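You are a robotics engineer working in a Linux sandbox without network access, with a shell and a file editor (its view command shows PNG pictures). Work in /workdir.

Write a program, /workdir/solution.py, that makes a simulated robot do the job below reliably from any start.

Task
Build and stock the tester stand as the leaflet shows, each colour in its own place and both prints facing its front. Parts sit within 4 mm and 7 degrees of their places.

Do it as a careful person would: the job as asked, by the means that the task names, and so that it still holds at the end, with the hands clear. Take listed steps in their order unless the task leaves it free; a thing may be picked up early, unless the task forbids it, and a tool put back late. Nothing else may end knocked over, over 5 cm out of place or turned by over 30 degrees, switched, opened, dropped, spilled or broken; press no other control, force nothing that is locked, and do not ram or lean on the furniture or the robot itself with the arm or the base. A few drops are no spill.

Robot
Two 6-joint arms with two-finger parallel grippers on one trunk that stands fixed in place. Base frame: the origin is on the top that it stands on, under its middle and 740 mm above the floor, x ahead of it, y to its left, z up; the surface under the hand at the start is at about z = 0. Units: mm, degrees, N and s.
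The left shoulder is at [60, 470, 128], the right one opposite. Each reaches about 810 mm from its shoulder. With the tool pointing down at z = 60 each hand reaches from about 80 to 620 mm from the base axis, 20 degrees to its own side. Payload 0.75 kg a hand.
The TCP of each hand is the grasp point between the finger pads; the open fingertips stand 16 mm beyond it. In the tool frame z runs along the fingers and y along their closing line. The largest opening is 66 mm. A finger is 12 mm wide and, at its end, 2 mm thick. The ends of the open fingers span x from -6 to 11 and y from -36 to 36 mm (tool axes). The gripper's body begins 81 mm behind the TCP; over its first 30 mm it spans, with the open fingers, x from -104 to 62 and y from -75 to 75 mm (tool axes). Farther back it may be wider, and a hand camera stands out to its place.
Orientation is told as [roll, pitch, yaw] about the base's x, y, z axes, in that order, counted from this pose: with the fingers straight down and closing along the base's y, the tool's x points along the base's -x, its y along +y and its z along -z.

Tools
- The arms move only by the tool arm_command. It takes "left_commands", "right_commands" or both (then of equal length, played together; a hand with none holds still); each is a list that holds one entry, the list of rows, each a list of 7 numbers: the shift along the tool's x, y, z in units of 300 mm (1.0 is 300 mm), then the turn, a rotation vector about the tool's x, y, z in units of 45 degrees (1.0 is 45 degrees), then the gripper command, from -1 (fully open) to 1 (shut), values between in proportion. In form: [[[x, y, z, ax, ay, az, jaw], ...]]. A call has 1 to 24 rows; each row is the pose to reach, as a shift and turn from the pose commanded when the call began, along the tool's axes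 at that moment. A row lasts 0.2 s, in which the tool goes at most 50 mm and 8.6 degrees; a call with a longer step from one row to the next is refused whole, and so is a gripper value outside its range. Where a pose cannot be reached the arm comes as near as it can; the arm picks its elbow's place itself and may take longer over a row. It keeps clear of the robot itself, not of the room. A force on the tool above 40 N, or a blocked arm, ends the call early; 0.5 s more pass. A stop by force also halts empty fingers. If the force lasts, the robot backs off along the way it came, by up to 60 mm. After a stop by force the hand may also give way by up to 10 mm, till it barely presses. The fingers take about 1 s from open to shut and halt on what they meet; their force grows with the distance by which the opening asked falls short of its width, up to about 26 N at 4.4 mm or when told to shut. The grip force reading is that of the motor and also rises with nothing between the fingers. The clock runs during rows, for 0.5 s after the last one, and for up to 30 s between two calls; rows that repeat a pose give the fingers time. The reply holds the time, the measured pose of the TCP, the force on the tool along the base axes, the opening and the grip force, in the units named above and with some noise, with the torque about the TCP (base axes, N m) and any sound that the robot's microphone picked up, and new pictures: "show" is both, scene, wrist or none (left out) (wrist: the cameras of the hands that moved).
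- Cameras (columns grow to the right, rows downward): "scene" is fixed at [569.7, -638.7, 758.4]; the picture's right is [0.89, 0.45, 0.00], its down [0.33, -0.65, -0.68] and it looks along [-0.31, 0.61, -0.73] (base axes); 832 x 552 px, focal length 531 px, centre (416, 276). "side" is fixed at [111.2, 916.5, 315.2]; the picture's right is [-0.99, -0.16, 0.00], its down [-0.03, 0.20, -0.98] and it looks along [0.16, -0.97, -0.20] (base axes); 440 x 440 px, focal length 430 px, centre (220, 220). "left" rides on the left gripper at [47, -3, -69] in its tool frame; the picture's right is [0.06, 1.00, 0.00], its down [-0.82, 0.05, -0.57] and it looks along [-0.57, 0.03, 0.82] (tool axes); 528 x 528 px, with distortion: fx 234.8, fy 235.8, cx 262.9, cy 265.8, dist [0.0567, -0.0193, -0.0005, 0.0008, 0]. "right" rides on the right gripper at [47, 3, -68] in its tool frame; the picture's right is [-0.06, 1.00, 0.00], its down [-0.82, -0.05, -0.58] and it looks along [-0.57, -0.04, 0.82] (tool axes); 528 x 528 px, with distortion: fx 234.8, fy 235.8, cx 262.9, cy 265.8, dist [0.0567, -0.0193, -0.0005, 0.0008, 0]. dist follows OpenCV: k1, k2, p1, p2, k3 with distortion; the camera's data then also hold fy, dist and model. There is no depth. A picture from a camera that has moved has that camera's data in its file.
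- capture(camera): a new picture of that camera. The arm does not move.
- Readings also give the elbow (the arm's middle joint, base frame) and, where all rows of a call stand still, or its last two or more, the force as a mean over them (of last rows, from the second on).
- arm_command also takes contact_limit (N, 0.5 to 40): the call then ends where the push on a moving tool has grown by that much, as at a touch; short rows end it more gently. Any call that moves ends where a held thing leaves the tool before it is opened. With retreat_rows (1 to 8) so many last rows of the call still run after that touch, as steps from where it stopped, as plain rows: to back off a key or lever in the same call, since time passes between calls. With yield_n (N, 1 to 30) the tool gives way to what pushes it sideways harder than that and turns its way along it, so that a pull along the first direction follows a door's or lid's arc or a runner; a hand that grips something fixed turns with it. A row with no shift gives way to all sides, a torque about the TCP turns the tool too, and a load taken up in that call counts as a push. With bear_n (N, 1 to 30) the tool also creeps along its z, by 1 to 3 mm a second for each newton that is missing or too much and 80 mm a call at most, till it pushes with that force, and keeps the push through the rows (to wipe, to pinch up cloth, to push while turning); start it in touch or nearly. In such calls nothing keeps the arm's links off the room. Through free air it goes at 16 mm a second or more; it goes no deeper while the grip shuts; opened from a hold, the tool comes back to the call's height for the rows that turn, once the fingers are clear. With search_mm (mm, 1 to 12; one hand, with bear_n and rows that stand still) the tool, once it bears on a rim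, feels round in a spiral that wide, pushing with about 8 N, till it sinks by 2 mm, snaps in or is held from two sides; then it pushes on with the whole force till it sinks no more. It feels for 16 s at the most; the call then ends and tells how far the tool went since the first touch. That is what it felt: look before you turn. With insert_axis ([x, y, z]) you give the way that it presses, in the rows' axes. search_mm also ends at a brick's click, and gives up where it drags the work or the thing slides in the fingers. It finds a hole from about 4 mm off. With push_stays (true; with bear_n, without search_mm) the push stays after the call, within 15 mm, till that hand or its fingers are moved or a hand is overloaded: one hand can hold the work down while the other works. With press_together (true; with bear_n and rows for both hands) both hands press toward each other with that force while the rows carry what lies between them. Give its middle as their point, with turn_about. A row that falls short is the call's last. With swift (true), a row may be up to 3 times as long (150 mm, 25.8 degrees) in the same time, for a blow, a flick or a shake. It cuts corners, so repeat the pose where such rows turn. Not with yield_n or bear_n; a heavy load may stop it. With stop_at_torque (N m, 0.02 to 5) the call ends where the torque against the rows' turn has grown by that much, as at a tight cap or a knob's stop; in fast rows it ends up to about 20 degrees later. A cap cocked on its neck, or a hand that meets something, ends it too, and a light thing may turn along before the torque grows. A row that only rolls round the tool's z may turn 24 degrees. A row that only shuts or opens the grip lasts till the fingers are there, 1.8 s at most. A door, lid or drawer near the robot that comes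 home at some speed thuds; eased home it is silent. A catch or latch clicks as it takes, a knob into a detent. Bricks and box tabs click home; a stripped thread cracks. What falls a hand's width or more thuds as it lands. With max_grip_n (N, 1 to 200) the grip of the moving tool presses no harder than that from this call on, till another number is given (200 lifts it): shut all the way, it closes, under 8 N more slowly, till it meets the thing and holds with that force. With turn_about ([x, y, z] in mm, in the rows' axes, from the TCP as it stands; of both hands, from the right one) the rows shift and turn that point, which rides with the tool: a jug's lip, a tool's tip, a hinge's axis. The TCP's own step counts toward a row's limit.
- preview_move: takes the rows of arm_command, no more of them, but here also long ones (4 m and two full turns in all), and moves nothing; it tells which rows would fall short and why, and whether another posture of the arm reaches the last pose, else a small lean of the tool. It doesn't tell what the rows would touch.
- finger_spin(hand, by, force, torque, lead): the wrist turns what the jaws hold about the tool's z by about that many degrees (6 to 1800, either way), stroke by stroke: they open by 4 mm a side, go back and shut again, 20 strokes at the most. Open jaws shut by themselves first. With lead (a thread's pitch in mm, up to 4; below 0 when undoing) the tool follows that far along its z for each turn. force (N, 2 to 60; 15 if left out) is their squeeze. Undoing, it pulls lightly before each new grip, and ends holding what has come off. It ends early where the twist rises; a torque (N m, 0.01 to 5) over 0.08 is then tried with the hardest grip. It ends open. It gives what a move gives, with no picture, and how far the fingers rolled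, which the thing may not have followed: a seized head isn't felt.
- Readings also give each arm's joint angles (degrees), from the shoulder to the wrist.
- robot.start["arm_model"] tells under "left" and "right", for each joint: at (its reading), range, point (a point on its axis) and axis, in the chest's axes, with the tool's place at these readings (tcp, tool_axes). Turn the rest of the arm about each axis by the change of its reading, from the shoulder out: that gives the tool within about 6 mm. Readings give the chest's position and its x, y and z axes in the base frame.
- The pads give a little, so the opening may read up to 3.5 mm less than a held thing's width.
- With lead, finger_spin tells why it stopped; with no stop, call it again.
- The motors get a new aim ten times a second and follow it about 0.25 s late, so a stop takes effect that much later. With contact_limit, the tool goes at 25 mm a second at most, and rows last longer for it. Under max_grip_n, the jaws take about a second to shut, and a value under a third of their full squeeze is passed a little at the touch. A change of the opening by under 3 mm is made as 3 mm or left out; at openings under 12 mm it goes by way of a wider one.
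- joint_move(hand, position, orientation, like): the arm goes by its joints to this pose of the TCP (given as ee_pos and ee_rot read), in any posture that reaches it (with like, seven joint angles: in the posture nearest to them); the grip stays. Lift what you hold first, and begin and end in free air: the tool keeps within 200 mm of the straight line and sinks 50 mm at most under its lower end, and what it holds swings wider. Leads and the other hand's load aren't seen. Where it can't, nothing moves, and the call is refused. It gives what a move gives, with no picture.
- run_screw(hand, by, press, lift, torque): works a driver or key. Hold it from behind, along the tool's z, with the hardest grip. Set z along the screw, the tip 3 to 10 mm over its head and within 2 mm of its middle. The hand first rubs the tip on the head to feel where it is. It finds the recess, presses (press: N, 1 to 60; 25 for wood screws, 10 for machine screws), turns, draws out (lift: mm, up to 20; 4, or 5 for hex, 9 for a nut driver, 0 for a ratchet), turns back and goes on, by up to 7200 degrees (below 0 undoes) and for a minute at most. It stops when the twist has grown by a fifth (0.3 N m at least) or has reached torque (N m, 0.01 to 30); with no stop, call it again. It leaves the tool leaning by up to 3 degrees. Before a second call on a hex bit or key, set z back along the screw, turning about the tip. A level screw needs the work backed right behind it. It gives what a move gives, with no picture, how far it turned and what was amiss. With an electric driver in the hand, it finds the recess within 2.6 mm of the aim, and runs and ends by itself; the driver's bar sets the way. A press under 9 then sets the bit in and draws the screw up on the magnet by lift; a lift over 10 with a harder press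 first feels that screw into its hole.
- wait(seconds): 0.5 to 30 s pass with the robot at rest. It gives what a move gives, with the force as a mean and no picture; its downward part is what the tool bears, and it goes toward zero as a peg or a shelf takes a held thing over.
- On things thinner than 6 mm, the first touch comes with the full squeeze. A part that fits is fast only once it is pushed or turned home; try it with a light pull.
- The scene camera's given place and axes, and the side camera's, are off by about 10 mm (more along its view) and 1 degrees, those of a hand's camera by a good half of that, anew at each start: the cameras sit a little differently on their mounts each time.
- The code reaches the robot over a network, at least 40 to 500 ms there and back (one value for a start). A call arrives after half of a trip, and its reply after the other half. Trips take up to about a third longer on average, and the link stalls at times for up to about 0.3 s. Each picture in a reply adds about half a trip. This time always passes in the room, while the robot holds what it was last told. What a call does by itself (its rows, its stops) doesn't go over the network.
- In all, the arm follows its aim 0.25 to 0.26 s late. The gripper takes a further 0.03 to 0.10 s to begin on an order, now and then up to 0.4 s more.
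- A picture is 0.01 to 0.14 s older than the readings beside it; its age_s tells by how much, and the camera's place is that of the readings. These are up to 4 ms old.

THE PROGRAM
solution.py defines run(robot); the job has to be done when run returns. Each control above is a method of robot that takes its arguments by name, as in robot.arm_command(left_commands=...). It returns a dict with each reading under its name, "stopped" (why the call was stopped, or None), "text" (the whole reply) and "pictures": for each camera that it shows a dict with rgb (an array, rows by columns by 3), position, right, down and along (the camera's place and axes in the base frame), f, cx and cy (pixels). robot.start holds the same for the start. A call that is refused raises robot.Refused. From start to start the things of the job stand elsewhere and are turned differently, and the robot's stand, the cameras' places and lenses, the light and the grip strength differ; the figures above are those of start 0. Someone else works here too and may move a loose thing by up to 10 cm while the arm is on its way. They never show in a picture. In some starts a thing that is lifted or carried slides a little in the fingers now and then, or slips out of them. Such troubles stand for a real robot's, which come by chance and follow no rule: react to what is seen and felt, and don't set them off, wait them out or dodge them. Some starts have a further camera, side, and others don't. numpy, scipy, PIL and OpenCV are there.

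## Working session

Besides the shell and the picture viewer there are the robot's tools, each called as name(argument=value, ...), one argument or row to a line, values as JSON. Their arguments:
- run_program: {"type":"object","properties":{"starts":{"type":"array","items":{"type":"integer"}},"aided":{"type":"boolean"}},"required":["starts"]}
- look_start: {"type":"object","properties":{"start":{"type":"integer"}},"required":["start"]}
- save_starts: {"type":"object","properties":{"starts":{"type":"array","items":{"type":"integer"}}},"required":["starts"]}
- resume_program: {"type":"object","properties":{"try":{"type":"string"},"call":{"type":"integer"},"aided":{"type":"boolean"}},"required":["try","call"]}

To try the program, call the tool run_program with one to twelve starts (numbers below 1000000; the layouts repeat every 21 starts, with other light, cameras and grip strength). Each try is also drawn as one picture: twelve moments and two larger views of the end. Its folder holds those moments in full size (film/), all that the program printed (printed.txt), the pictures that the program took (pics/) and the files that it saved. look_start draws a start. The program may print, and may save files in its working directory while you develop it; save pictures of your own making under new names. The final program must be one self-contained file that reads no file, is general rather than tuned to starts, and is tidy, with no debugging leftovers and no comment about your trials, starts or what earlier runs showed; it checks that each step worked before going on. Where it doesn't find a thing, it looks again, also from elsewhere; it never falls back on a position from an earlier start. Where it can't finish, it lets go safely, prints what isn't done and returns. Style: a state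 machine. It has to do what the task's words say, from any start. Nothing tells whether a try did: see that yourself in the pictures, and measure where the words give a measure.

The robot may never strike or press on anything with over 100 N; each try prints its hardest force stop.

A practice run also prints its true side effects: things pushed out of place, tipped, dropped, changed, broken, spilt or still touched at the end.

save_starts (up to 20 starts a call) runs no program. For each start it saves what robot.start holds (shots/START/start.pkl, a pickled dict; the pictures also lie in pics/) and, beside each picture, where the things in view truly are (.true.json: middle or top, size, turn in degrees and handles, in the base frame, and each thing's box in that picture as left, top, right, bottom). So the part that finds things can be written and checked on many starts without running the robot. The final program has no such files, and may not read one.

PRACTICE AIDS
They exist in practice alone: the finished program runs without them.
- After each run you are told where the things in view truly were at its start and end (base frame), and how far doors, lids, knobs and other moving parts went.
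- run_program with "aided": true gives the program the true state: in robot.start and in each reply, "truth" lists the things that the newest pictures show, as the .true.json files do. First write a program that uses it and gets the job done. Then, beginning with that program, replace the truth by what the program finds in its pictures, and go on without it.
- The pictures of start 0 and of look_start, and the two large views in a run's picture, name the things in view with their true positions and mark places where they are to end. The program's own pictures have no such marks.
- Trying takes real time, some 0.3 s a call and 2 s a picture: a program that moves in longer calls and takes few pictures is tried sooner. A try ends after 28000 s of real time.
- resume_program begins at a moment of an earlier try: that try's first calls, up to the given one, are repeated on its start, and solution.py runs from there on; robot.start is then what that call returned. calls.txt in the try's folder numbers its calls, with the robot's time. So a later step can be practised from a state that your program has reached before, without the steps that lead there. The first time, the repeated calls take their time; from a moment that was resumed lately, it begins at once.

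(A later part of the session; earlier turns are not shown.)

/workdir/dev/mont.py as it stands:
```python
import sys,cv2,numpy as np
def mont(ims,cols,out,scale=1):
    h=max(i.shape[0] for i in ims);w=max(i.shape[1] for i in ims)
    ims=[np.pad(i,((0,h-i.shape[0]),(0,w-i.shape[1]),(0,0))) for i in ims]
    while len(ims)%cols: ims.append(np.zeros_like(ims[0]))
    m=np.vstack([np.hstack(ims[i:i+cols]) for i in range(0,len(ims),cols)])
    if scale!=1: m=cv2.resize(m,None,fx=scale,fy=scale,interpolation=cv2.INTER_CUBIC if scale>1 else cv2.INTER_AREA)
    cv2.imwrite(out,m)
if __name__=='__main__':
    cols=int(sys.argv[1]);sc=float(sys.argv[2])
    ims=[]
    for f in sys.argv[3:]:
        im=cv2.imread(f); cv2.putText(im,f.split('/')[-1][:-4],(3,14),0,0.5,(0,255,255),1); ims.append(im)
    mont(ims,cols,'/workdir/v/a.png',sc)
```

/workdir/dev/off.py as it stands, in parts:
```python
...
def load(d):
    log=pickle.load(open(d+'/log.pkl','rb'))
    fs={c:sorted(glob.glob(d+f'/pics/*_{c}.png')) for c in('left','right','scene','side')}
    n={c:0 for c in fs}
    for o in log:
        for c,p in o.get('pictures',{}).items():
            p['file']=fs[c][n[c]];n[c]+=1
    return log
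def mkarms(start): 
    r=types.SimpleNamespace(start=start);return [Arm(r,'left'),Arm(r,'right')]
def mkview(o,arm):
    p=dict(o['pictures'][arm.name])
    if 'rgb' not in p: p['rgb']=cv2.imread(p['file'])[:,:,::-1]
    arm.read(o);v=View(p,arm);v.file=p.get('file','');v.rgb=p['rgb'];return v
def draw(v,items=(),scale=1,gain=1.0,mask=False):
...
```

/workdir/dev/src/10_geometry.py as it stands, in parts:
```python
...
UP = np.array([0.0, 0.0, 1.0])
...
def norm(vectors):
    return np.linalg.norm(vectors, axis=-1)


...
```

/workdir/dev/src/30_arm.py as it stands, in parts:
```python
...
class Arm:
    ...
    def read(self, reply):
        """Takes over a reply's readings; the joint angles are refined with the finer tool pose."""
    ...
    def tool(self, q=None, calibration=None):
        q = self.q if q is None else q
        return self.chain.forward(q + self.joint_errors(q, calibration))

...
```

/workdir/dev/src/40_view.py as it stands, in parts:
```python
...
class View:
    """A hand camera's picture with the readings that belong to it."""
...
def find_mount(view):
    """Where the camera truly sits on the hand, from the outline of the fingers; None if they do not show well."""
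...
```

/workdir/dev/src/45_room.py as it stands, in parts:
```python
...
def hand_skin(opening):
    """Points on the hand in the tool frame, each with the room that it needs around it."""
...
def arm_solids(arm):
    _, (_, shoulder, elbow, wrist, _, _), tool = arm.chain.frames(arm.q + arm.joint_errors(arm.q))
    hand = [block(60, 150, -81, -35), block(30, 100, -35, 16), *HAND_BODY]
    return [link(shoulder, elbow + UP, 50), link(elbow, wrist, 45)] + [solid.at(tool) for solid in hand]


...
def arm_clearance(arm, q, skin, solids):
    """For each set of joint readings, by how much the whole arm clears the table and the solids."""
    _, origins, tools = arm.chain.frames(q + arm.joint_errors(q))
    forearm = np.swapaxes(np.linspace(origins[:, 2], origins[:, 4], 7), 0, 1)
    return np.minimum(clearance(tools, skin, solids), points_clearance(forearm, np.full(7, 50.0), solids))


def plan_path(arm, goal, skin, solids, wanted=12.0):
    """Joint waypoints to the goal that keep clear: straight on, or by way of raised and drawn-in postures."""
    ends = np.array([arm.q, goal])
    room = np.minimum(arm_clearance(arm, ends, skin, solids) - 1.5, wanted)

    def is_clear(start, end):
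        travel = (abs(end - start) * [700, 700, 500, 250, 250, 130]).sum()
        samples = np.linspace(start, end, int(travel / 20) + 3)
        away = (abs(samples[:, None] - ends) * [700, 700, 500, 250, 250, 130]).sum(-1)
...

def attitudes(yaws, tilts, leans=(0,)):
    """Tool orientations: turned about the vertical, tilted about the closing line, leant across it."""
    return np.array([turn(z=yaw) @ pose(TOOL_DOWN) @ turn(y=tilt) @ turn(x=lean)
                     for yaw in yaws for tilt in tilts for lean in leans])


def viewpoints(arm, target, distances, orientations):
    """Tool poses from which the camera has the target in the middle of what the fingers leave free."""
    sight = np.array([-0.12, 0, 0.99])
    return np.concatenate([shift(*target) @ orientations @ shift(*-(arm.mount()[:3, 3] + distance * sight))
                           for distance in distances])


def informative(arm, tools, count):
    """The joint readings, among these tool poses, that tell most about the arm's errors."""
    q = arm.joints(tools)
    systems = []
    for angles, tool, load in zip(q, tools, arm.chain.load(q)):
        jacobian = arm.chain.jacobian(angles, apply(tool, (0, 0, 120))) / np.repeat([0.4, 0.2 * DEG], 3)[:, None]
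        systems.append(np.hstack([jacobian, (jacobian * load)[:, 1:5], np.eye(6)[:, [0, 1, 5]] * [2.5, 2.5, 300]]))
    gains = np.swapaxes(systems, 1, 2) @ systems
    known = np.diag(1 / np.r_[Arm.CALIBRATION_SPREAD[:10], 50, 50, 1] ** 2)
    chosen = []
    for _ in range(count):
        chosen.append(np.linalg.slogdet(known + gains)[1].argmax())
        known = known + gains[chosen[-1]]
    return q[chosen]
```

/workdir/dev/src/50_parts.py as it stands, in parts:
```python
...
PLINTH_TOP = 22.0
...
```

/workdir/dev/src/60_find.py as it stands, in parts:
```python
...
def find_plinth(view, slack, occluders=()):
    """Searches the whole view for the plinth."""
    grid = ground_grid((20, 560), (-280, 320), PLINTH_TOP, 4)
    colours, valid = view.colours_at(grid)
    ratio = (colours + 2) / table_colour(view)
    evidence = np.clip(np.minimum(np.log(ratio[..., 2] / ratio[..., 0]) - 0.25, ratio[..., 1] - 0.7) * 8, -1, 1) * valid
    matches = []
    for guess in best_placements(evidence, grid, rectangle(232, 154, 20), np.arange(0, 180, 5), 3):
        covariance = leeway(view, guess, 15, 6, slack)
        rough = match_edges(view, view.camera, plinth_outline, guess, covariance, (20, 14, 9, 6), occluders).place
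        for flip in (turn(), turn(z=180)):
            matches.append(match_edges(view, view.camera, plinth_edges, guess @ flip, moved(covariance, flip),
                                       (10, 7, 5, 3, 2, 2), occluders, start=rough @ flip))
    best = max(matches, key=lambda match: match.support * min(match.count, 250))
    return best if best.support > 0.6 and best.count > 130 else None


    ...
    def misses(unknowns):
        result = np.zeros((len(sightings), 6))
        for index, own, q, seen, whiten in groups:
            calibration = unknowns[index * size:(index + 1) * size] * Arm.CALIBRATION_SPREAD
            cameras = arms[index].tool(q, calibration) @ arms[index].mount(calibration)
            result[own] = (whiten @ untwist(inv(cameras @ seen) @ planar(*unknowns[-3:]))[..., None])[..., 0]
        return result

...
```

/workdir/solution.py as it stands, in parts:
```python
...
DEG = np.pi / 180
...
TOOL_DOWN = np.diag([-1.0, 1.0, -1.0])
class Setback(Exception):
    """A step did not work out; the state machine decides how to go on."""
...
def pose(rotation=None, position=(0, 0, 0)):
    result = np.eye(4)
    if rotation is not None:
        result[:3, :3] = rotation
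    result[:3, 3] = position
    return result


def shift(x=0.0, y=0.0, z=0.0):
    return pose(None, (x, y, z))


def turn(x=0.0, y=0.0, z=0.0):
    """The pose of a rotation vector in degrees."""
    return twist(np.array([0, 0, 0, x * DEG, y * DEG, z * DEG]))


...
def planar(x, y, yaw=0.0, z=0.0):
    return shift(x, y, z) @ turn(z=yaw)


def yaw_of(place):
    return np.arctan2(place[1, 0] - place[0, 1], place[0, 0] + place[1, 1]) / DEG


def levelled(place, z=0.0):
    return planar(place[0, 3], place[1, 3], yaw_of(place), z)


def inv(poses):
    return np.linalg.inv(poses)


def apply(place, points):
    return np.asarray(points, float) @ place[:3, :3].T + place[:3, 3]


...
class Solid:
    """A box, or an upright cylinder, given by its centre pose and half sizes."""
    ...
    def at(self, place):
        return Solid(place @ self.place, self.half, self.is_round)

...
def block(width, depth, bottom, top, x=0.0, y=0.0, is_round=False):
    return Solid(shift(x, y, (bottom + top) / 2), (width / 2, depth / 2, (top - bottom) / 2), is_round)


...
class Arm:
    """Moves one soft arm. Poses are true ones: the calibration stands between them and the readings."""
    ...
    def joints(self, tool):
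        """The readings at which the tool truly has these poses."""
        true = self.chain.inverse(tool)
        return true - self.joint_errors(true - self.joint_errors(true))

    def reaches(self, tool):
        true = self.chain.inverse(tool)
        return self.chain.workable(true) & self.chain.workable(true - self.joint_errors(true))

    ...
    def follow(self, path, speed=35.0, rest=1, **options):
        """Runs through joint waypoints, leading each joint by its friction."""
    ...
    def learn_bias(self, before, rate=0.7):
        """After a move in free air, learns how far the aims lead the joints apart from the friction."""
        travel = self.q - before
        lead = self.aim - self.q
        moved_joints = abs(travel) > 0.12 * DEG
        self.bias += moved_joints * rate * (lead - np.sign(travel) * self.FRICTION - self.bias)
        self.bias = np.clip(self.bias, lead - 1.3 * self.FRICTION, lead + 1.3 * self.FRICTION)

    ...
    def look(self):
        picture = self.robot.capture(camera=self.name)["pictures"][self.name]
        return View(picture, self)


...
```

```bash
cd /workdir; sed -i 's/return best if best.support > 0.6 and best.count > 130 else None/return best if best.support > 0.85 and best.count > 150 else None/' dev/src/60_find.py
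cat > dev/src/70_cell.py <<'E'


# ---------------------------------------------------------------- the two arms in their room

POST = block(90, 90, 0, 700, is_round=True)
UNSEEN = [block(700, 1300, 0, 80, 300), block(330, 700, 0, 145, 300, 440),
          *(solid.at(planar(425, y, 0)) for solid in LEAFLET_SOLIDS for y in (-100, 300, 700))]


class Cell:
    """Both arms, what stands around them, and safe travel among it."""

    def __init__(self, robot):
        self.robot = robot
        self.arms = [Arm(robot, "left"), Arm(robot, "right")]
        self.fixtures = {"post": [POST], "unseen": UNSEEN}
        self.plinth = None
        self.parts = []

    def other(self, arm):
        return self.arms[arm is self.arms[0]]

    def obstacles(self, arm, ignored=()):
        solids = [solid for group in self.fixtures.values() for solid in group] + arm_solids(self.other(arm))
        if self.plinth is not None:
            solids.append(PLINTH_BLOCK.at(self.plinth))
        return solids + [solid for part in self.parts if part not in ignored and part is not arm.held
                         for solid in part.solids()]

    def skin(self, arm):
        return hand_skin(arm.opening)

    def travel(self, arm, goal):
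        """Takes the arm through free air to these joint readings."""
        path = plan_path(arm, goal, self.skin(arm), self.obstacles(arm))
        if path is None:
            raise Setback("no free way for the %s arm" % arm.name)
        before = path[-2] if len(path) > 1 else arm.q
        if arm.follow(path):
            raise Setback("the %s arm was stopped on its way" % arm.name)
        arm.learn_bias(before)

    def park(self, arm):
        goal = arm.joints(pose(TOOL_DOWN, arm.chain.shoulder * [0, 0.92, 0] + [280, 0, 230]))
        if abs(goal - arm.q)[:3].max() > 3 * DEG:
            self.travel(arm, goal)

    def free(self, arm, tools, room=15.0):
        """Those of the tool poses that the arm reaches with room to spare."""
        tools = tools[arm.reaches(tools)]
        if not len(tools):
            return tools
        return tools[arm_clearance(arm, arm.joints(tools), self.skin(arm), self.obstacles(arm)) >= room]

    def nearest(self, arm, tools):
        """The joint readings of the tool pose that takes the least travel and the least bent wrist."""
        q = arm.joints(tools)
        return q[(abs(q - arm.q) @ [2, 2, 2, 1, 1, 0.4] + abs(q[:, 3])).argmin()]

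    def find_mounts(self):
        for arm in self.arms:
            mount = find_mount(View(self.robot.start["pictures"][arm.name], arm))
            for x in (260, 200, 320):
                if mount is None:
                    self.travel(arm, arm.joints(pose(TOOL_DOWN, (x, arm.chain.shoulder[1] * 0.6, 230))))
                    mount = find_mount(arm.look())
            if mount is None:
                raise Setback("the %s camera does not show the fingers" % arm.name)
            arm.rough_mount = mount

    def first_sight_of_plinth(self, arm):
        for x, y in ((270, 20), (340, 20), (190, 20), (270, 120), (270, -80)):
            tools = self.free(arm, viewpoints(arm, (x, y, 0), (340,), attitudes((-30, 0, 30), (0,), (-20, -10, 0, 10, 20))))
            if len(tools):
                self.travel(arm, self.nearest(arm, tools))
                view = arm.look()
                match = find_plinth(view, (8, 4))
                if match:
                    return view, match
        raise Setback("the plinth is not to be seen")

    def calibrate(self):
        """Learns where each hand truly is by looking at the plinth from many postures."""
        sightings = []
        for arm in self.arms:
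            self.park(self.other(arm))
            view, match = self.first_sight_of_plinth(arm)
            sightings.append((view, inv(view.camera) @ match.place, match.covariance))
            self.plinth = calibrate(self.arms, sightings, levelled(match.place))[0]
            tools = self.free(arm, viewpoints(arm, self.plinth[:3, 3], (215, 270), attitudes(
                range(-180, 180, 20), (-30, -15, 0, 15, 30), (-25, 0, 25))), 22)
            for goal in sorted(informative(arm, tools, 8), key=lambda q: q[5]):
                self.travel(arm, goal)
                view = arm.look()
                match = find_plinth(view, (8, 4))
                if match:
                    sightings.append((view, inv(view.camera) @ match.place, match.covariance))
                    self.plinth, misses = calibrate(self.arms, sightings, self.plinth)
                    print(arm.name, match.support, match.count, misses.round(1))
E
cat >> dev/src/50_parts.py <<'E'


PLINTH_BLOCK = block(232, 154, 0, PLINTH_TOP)

# Leaflet frame: origin at the middle of its foot, x away from the reader.
LEAFLET_FACE = turn(y=35)
LEAFLET_SOLIDS = [block(50, 424, 0, 326, 23).at(LEAFLET_FACE), block(130, 424, 0, 100, 135)]
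E
cat > dev/rec.py <<'E'


# ---- dev only: recording
import pickle, time, traceback
LOG = []
TAG = {}


class Recorder:
    def __init__(self, robot):
        self._robot, self.start, self.Refused = robot, robot.start, robot.Refused
        self._keep(robot.start, 'start', {})

    def _keep(self, o, name, kw):
        d = {k: v for k, v in o.items() if k != 'pictures'}
        d['pictures'] = {c: {a: b for a, b in p.items() if a != 'rgb'} for c, p in o.get('pictures', {}).items()}
        d.update(call=name, args=kw, tag=TAG.get('tag'))
        LOG.append(d)

    def __getattr__(self, name):
        def call(**kw):
            o = getattr(self._robot, name)(**kw)
            self._keep(o, name, kw)
            return o
        return call


NOTES = []


def note(kind, **kw):
    NOTES.append(dict(kind=kind, at=len(LOG) - 1, **kw))


_run = run


def run(robot):
    np.set_printoptions(suppress=True, linewidth=220, precision=2)
    t0 = time.process_time()
    try:
        _run(Recorder(robot))
    except Exception:
        traceback.print_exc(file=__import__('sys').stdout)
    print('calls', len(LOG), 'pictures', sum(len(o['pictures']) for o in LOG), 'cpu', round(time.process_time() - t0), 't', LOG[-1].get('t'))
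    pickle.dump(LOG, open('log.pkl', 'wb'))
    pickle.dump(NOTES, open('notes.pkl', 'wb'))
E
cat > dev/exp5.py <<'E'
def run(robot):
    c=Cell(robot);L,R=c.arms
    c.find_mounts();TAG['tag']='cal';c.calibrate()
    note('cal',cals=[a.calibration for a in c.arms],mounts=[a.rough_mount for a in c.arms],plinth=c.plinth)
    for a in c.arms: print(a.calibration[:10]/DEG)
    print(c.plinth[:2,3],yaw_of(c.plinth))
    T={}
    for o in LOG:
        for t in o.get('truth',[]): T[(t['name'],tuple(t['centre']))]=t
    fx=[]
    for t in T.values():
        if t['name']=='leaflet': continue
        fx.append(Solid(planar(*t['centre'][:2],t['yaw'],t['centre'][2]),np.array(t['size'])/2))
    tr={t['name']:t for t in T.values()}
    c.fixtures['unseen']=fx+[s.at(planar(525,y,0)) for s in LEAFLET_SOLIDS for y in (40,500)]
    def shot(a,target,d,att,tag):
        tools=c.free(a,viewpoints(a,target,d,att),6)
        if not len(tools): print('none',tag,target);return
        try:
            TAG['tag']=None;c.travel(a,c.nearest(a,tools));TAG['tag']=tag;a.look()
        except Setback as e: print(e,tag)
    d=np.array(tr['lipstick deck']['centre'])
    for off,dist,att in((0,190,attitudes([0],[0])),(75,125,attitudes([0],[0])),(-75,125,attitudes([0],[0])),(-104,120,attitudes([90],[0])),(104,120,attitudes([90,-90],[0])),(0,170,attitudes([0],[35,40])),(0,170,attitudes([0],[-35,-40])),(-90,150,attitudes([90],[35,40])),(-90,150,attitudes([90],[-35,-40]))):
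        shot(R,d+[0,off,0],(dist,),att,'deck')
    for nm in('red lipstick','beige lipstick','green balm pot','blue balm pot'):
        p=np.array(tr[nm]['centre'])
        for att,dist in((attitudes([0,30,-30,60,90],[0]),160),(attitudes([0,30,60,90],[-45,45]),150)):
            shot(R,p,(dist,dist+20),att,nm)
    P=c.plinth
    for q,att in(((-60,18,22),attitudes([0],[0])),((60,18,22),attitudes([0,30],[25,-25])),((104,18,22),attitudes([0],[0])),((68,-38,22),attitudes([90],[30,-30])),((104,18,22),attitudes([0],[30])),((104,18,22),attitudes([0],[-30]))):
        shot(R,apply(P,q),(110,125,140),att,'plinth')
    c.park(R)
    h=np.array(tr['header card']['centre']);h[2]=30
    for q,dist,att in(((-165,0,0),170,attitudes([0],[0])),((-165,-40,20),150,attitudes([-90],[-45,45])),((-165,40,20),150,attitudes([0],[-45,45])),((-100,0,0),300,attitudes([0],[0])),((-100,0,0),260,attitudes([-90],[-30,30])),((-75,-80,-20),160,attitudes([-90,0],[0])),((-165,0,-20),190,attitudes([0],[-45])),((-165,0,-20),190,attitudes([0],[45])),((0,-80,0),220,attitudes([-90],[0,20,-20]))):
        shot(L,h+q,(dist,dist+25),att,'rack')
    TAG['tag']=None
    c.travel(L,L.joints(shift(270,140,170)@attitudes([0],[0])[0]))
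    shot(R,(270,140,250),(260,),attitudes([90],[-75,-65,75,65]),'hull')
    for op,yaws in((66,(0,-45,-90,-135,-180,45,90)),(6,(90,0,-90))):
        L.opening=op
        for y in yaws:
            TAG['tag']=None
            t=(shift(270,140,170)@attitudes([y],[0]))
            if not L.reaches(t)[0]: continue
            c.travel(L,L.joints(t[0]));TAG['tag']='hull';R.look()
E
cat > dev/build.sh <<'E'
#!/bin/bash
# build.sh [extra files]: dev build with recorder;  build.sh final: the real thing
cd /workdir
if [ "$1" = final ]; then cat dev/src/*.py > solution.py; else cat dev/src/*.py "$@" dev/rec.py > solution.py; fi
python3 -m py_compile solution.py && wc -l solution.py
E
chmod +x dev/build.sh; dev/build.sh dev/exp5.py
```

```text
1035 solution.py
```

run_program(
  starts=[17],
  aided=true,
)

```text
start 17: the program ran to its end; ended at 28 s after 9 calls; force stops 0; side effects: none; picture: runs/009_start17/film.png
truly, at the start (base frame, mm): tester plinth middle [292.0, 41.0, 11.0], turned -92.0 degrees; side panel middle [266.0, 340.0, 38.0], turned -90.0 degrees; side panel middle [266.0, 260.0, 38.0], turned -90.0 degrees; header card middle [431.0, 300.0, 72.0], turned -90.0 degrees; front strip middle [356.0, 300.0, 22.0], turned -90.0 degrees; lipstick deck middle [460.0, -141.0, 17.0], turned -95.0 degrees; beige lipstick middle [388.0, -257.0, 37.0], turned -119.0 degrees; pink lipstick middle [434.0, -316.0, 37.0], turned -148.0 degrees; orange lipstick middle [277.0, -285.0, 37.0], turned 58.0 degrees; red lipstick middle [362.0, -192.0, 37.0], turned -91.0 degrees; purple lipstick middle [108.0, -96.0, 37.0], turned 150.0 degrees; brown lipstick middle [106.0, -52.0, 37.0], turned 118.0 degrees; green balm pot middle [120.0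, -288.0, 14.0], turned -41.0 degrees; yellow balm pot middle [291.0, -166.0, 14.0], turned 42.0 degrees; blue balm pot middle [260.0, -349.0, 14.0], turned 34.0 degrees; leaflet middle [621.0, 41.0, 133.0], turned -91.0 degrees
truly, at the end (base frame, mm): tester plinth middle [292.0, 41.0, 11.0], turned -92.0 degrees; side panel middle [266.0, 340.0, 38.0], turned -90.0 degrees; side panel middle [266.0, 260.0, 38.0], turned -90.0 degrees; header card middle [431.0, 300.0, 72.0], turned -90.0 degrees; front strip middle [356.0, 300.0, 22.0], turned -90.0 degrees; lipstick deck middle [460.0, -141.0, 17.0], turned -95.0 degrees; beige lipstick middle [388.0, -257.0, 37.0], turned -119.0 degrees; pink lipstick middle [434.0, -316.0, 37.0], turned -148.0 degrees; orange lipstick middle [277.0, -285.0, 37.0], turned 58.0 degrees; red lipstick middle [362.0, -192.0, 37.0], turned -91.0 degrees; purple lipstick middle [108.0, -96.0, 37.0], turned 150.0 degrees; brown lipstick middle [106.0, -52.0, 37.0], turned 118.0 degrees; green balm pot middle [120.0, -288.0, 14.0], turned -41.0 degrees; yellow balm pot middle [291.0, -166.0, 14.0], turned 42.0 degrees; blue balm pot middle [260.0, -349.0, 14.0], turned 34.0 degrees; wooden rest middle [460.0, -141.0, 7.0], turned -95.0 degrees
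left 0.9953881629515757 517 [0.4 0.3]
left 0.9908711528429839 508 [0.4 0.2 0.2]
left 0.9603399433427761 393 [0.8 0.4 0.4 0.4]
Traceback (most recent call last):
  File "solution.py", line 1030, in run
    _run(Recorder(robot))
    ~~~~^^^^^^^^^^^^^^^^^
  File "solution.py", line 946, in run
    c.find_mounts();TAG['tag']='cal';c.calibrate()
                                     ~~~~~~~~~~~^^
  File "solution.py", line 937, in calibrate
    self.travel(arm, goal)
    ~~~~~~~~~~~^^^^^^^^^^^
  File "solution.py", line 881, in travel
    raise Setback("no free way for the %s arm" % arm.name)
<run_path>.Setback: no free way for the left arm
calls 10 pictures 8 cpu 8 t 27.4
```

```bash
cd /workdir; cat >> dev/off.py <<'E'
class EndOfLog(Exception): pass
class Replay:
    Refused=RuntimeError
    def __init__(s,d,quiet=False): s.log=load(d);s.i=0;s.start=s._get(0);s.quiet=quiet
    def _get(s,i):
        o=dict(s.log[i]);o['pictures']={c:dict(p,rgb=cv2.imread(p['file'])[:,:,::-1]) for c,p in o['pictures'].items()};return o
    def __getattr__(s,name):
        def call(**kw):
            s.i+=1
            if s.i>=len(s.log): raise EndOfLog()
            if s.log[s.i]['call']!=name or s.log[s.i]['args'].get('show')!=kw.get('show'): raise EndOfLog('diverged at %d'%s.i)
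            return s._get(s.i)
        return call
E
cat > /tmp/a.py <<'E'
import sys; sys.path.insert(0,'/workdir/dev')
import off
from off import *
pp=plan_path
def plan(arm,goal,skin,solids,**k):
    t=time.time();r=pp(arm,goal,skin,solids,**k);print(arm.name,(arm.q/DEG).round(),(goal/DEG).round(),None if r is None else len(r),round(time.time()-t,2))
    if r is None:
        S=np.linspace(arm.q,goal,12);print(arm.tool(S)[:,:3,3]);print(len(skin))
        for s in solids: 
            c=arm_clearance(arm,S,skin,[s])
            if c.min()<20: print(s.place[:3,3],s.half,c)
    return r
off.plan_path=plan
c=Cell(Replay('runs/009_start17'));c.find_mounts();c.calibrate()
E
python3 /tmp/a.py 2>&1 | head -40
```

```text
right [ 49.  -3.  79.  -0. 104.  49.] [ 10. -26. 115.   0.  91.  10.] 1 0.02
left [-55.  31.  48.  -0. 102. -54.] [-56.  22.  53.  -9. 100. -28.] 1 0.01
left [-56.  23.  53.  -9. 100. -28.] [ -59.    4.   95.   -2.   65. -157.] 1 0.01
left 0.9953881629515757 517 [0.4 0.3]
left [ -59.    4.   96.   -2.   65. -156.] [ -59.    4.   95.   -2.   65. -157.] 1 0.0
left 0.9908711528429839 508 [0.4 0.2 0.2]
left [ -59.    4.   96.   -2.   65. -157.] [ -83.   50.   27.   32.  116. -112.] 1 0.02
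left 0.9603399433427761 393 [0.8 0.4 0.4 0.4]
left [ -83.   50.   28.   32.  115. -112.] [-84.   8.  96.  33.  65. -16.] None 1.06
[[207.35 -20.48 173.6 ]
 [209.44 -20.78 178.23]
 [210.8  -19.7  182.14]
 [211.4  -17.26 185.28]
 [211.26 -13.48 187.58]
 [210.38  -8.38 189.  ]
 [208.76  -1.98 189.5 ]
 [206.41   5.68 189.03]
 [203.35  14.57 187.57]
 [199.59  24.65 185.09]
 [195.16  35.87 181.58]
 [190.09  48.21 177.04]]
430
[  0.   0. 350.] [ 45.  45. 350.] [23.45 22.47 22.42 21.75 19.04 17.92 18.95 15.13 11.7  16.09 22.82 25.  ]
Traceback (most recent call last):
  File "/tmp/a.py", line 14, in <module>
    c=Cell(Replay('runs/009_start17'));c.find_mounts();c.calibrate()
                                                       ~~~~~~~~~~~^^
  File "<string>", line 937, in calibrate
  File "<string>", line 881, in travel
off.Setback: no free way for the left arm
```

```bash
cd /workdir; python3 - <<'E'
s=open('dev/src/45_room.py').read()
a=s.index('def plan_path');b=s.index('def attitudes')
s=s[:a]+'''def plan_path(arm, goal, skin, solids, wanted):
    """Joint waypoints to the goal that keep clear: straight on, or by way of raised and drawn-in postures."""
    levers = np.array([700, 700, 500, 250, 250, 130])
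    ends = np.array([arm.q, goal])
    room = np.minimum(arm_clearance(arm, ends, skin, solids) - 1.5, wanted)

    def is_clear(start, end):
        samples = np.linspace(start, end, int(abs(end - start) @ levers / 20) + 3)
        needed = np.minimum((room + 0.06 * (abs(samples[:, None] - ends) @ levers)).min(1), wanted)
        return all((arm_clearance(arm, samples[part], skin, solids) >= needed[part]).all()
                   for part in (slice(2, None, 5), slice(None)) if len(samples[part]))

    def detours(end):
        tool = arm.tool(end)
        inward = (arm.chain.shoulder - tool[:3, 3]) * [1, 1, 0]
        inward /= norm(inward)
        steps = np.array(list(itertools.product((0, 30, 70, 130, 200), (0, 30, 90, 170), (0, -50, 50))))[1:]
        tools = np.array([shift(*step @ [UP, inward, np.cross(UP, inward)]) @ tool for step in steps])
        q = arm.joints(tools)
        usable = arm.reaches(tools) & (abs(q - end).max(1) < 80 * DEG)
        return [(0, end)] + [(abs(step) @ [1, 1, 2], via) for step, via in zip(steps[usable], q[usable]) if is_clear(end, via)]

    if is_clear(*ends):
        return [goal]
    pairs = sorted(itertools.product(detours(arm.q), detours(goal)), key=lambda pair: pair[0][0] + pair[1][0])
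    for (_, first), (_, second) in pairs[1:60] + pairs[60::len(pairs) // 150 + 1]:
        if is_clear(first, second):
            return [first, second, goal]
    return None


'''+s[b:]
s=s.replace('''        known = known + gains[chosen[-1]]
''','''        known = known + gains[chosen[-1]]
        gains[abs(q - q[chosen[-1]]).max(1) < 22 * DEG] = 0
''')
open('dev/src/45_room.py','w').write(s)
s=open('dev/src/70_cell.py').read()
s=s.replace("        path = plan_path(arm, goal, self.skin(arm), self.obstacles(arm))\n","        skin, solids = self.skin(arm), self.obstacles(arm)\n        path = plan_path(arm, goal, skin, solids, 12) or plan_path(arm, goal, skin, solids, 3)\n")
s=s.replace("                    print(arm.name, match.support, match.count, misses.round(1))\n","            print(arm.name, misses.round(1))\n")
open('dev/src/70_cell.py','w').write(s)
E
dev/build.sh dev/exp5.py
```

```text
1035 solution.py
```

run_program(
  starts=[17],
  aided=true,
)

```text
start 17: the program ran to its end; ended at 375 s after 123 calls; force stops 0; side effects: none; picture: runs/010_start17/film.png
truly, at the start (base frame, mm): tester plinth middle [292.0, 41.0, 11.0], turned -92.0 degrees; side panel middle [266.0, 340.0, 38.0], turned -90.0 degrees; side panel middle [266.0, 260.0, 38.0], turned -90.0 degrees; header card middle [431.0, 300.0, 72.0], turned -90.0 degrees; front strip middle [356.0, 300.0, 22.0], turned -90.0 degrees; lipstick deck middle [460.0, -141.0, 17.0], turned -95.0 degrees; beige lipstick middle [388.0, -257.0, 37.0], turned -119.0 degrees; pink lipstick middle [434.0, -316.0, 37.0], turned -148.0 degrees; orange lipstick middle [277.0, -285.0, 37.0], turned 58.0 degrees; red lipstick middle [362.0, -192.0, 37.0], turned -91.0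 degrees; purple lipstick middle [108.0, -96.0, 37.0], turned 150.0 degrees; brown lipstick middle [106.0, -52.0, 37.0], turned 118.0 degrees; green balm pot middle [120.0, -288.0, 14.0], turned -41.0 degrees; yellow balm pot middle [291.0, -166.0, 14.0], turned 42.0 degrees; blue balm pot middle [260.0, -349.0, 14.0], turned 34.0 degrees; leaflet middle [621.0, 41.0, 133.0], turned -91.0 degrees
truly, at the end (base frame, mm): tester plinth middle [292.0, 41.0, 11.0], turned -92.0 degrees; side panel middle [266.0, 340.0, 38.0], turned -90.0 degrees; side panel middle [266.0, 260.0, 38.0], turned -90.0 degrees; header card middle [431.0, 300.0, 72.0], turned -90.0 degrees; front strip middle [356.0, 300.0, 22.0], turned -90.0 degrees; lipstick deck middle [460.0, -141.0, 17.0], turned -95.0 degrees; beige lipstick middle [388.0, -257.0, 37.0], turned -119.0 degrees; pink lipstick middle [434.0, -316.0, 37.0], turned -148.0 degrees; orange lipstick middle [277.0, -285.0, 37.0], turned 58.0 degrees; red lipstick middle [362.0, -192.0, 37.0], turned -91.0 degrees; purple lipstick middle [108.0, -96.0, 37.0], turned 150.0 degrees; brown lipstick middle [106.0, -52.0, 37.0], turned 118.0 degrees; green balm pot middle [120.0, -288.0, 14.0], turned -41.0 degrees; yellow balm pot middle [291.0, -166.0, 14.0], turned 42.0 degrees; blue balm pot middle [260.0, -349.0, 14.0], turned 34.0 degrees; leaflet middle [621.0, 41.0, 133.0], turned -91.0 degrees
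left [0.7 0.9 0.9 0.7 1.  1.6 0.6 1.3 0.9]
right [0.6 1.  0.9 0.7 1.  1.6 0.7 1.3 0.9 0.2 0.4 0.9 0.7 0.6 0.4 0.5]
[ 0.97 -0.12 -0.54 -3.78  2.01 -4.1  -0.05  0.08 -0.51  0.11]
[ 1.63  0.18 -0.23 -4.67  1.59  2.53  0.14  0.    0.43  0.06]
[286.03  36.65] -92.11089244478583
none deck [460. -66.  17.]
none deck [ 460. -141.   17.]
none plinth [306.22  95.95  22.  ]
none rack [266. 300.  10.]
calls 124 pictures 61 cpu 37 t 374.1
```

```bash
cd /workdir; cat >> dev/off.py <<'E'
def calibrated(d):
    log=load(d);notes=pickle.load(open(d+'/notes.pkl','rb'));arms=mkarms(log[0]);n=[n for n in notes if n['kind']=='cal'][-1]
    for a,c,m in zip(arms,n['cals'],n['mounts']): a.calibration=c;a.rough_mount=m
    return log,arms,n['plinth'],notes
def tagged(log,arms,*tags): return [mkview(o,a) for o in log if o['tag'] in tags for a in arms if a.name in o['pictures']]
E
cat > /tmp/a.py <<'E'
import sys; sys.path.insert(0,'/workdir/dev')
from off import *
log,arms,P,_=calibrated('runs/010_start17')
mont([draw(v)[:400] for v in tagged(log,arms,'deck','plinth')],3,'v/a.png')
mont([draw(v)[:400] for v in tagged(log,arms,'rack')]+[draw(v)[:400] for v in tagged(log,arms,'red lipstick','green balm pot')],3,'v/b.png')
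mont([draw(v,gain=1.6)[:330] for v in tagged(log,arms,'hull')],3,'v/c.png')
E
python3 /tmp/a.py
```

```text
(no output)
```

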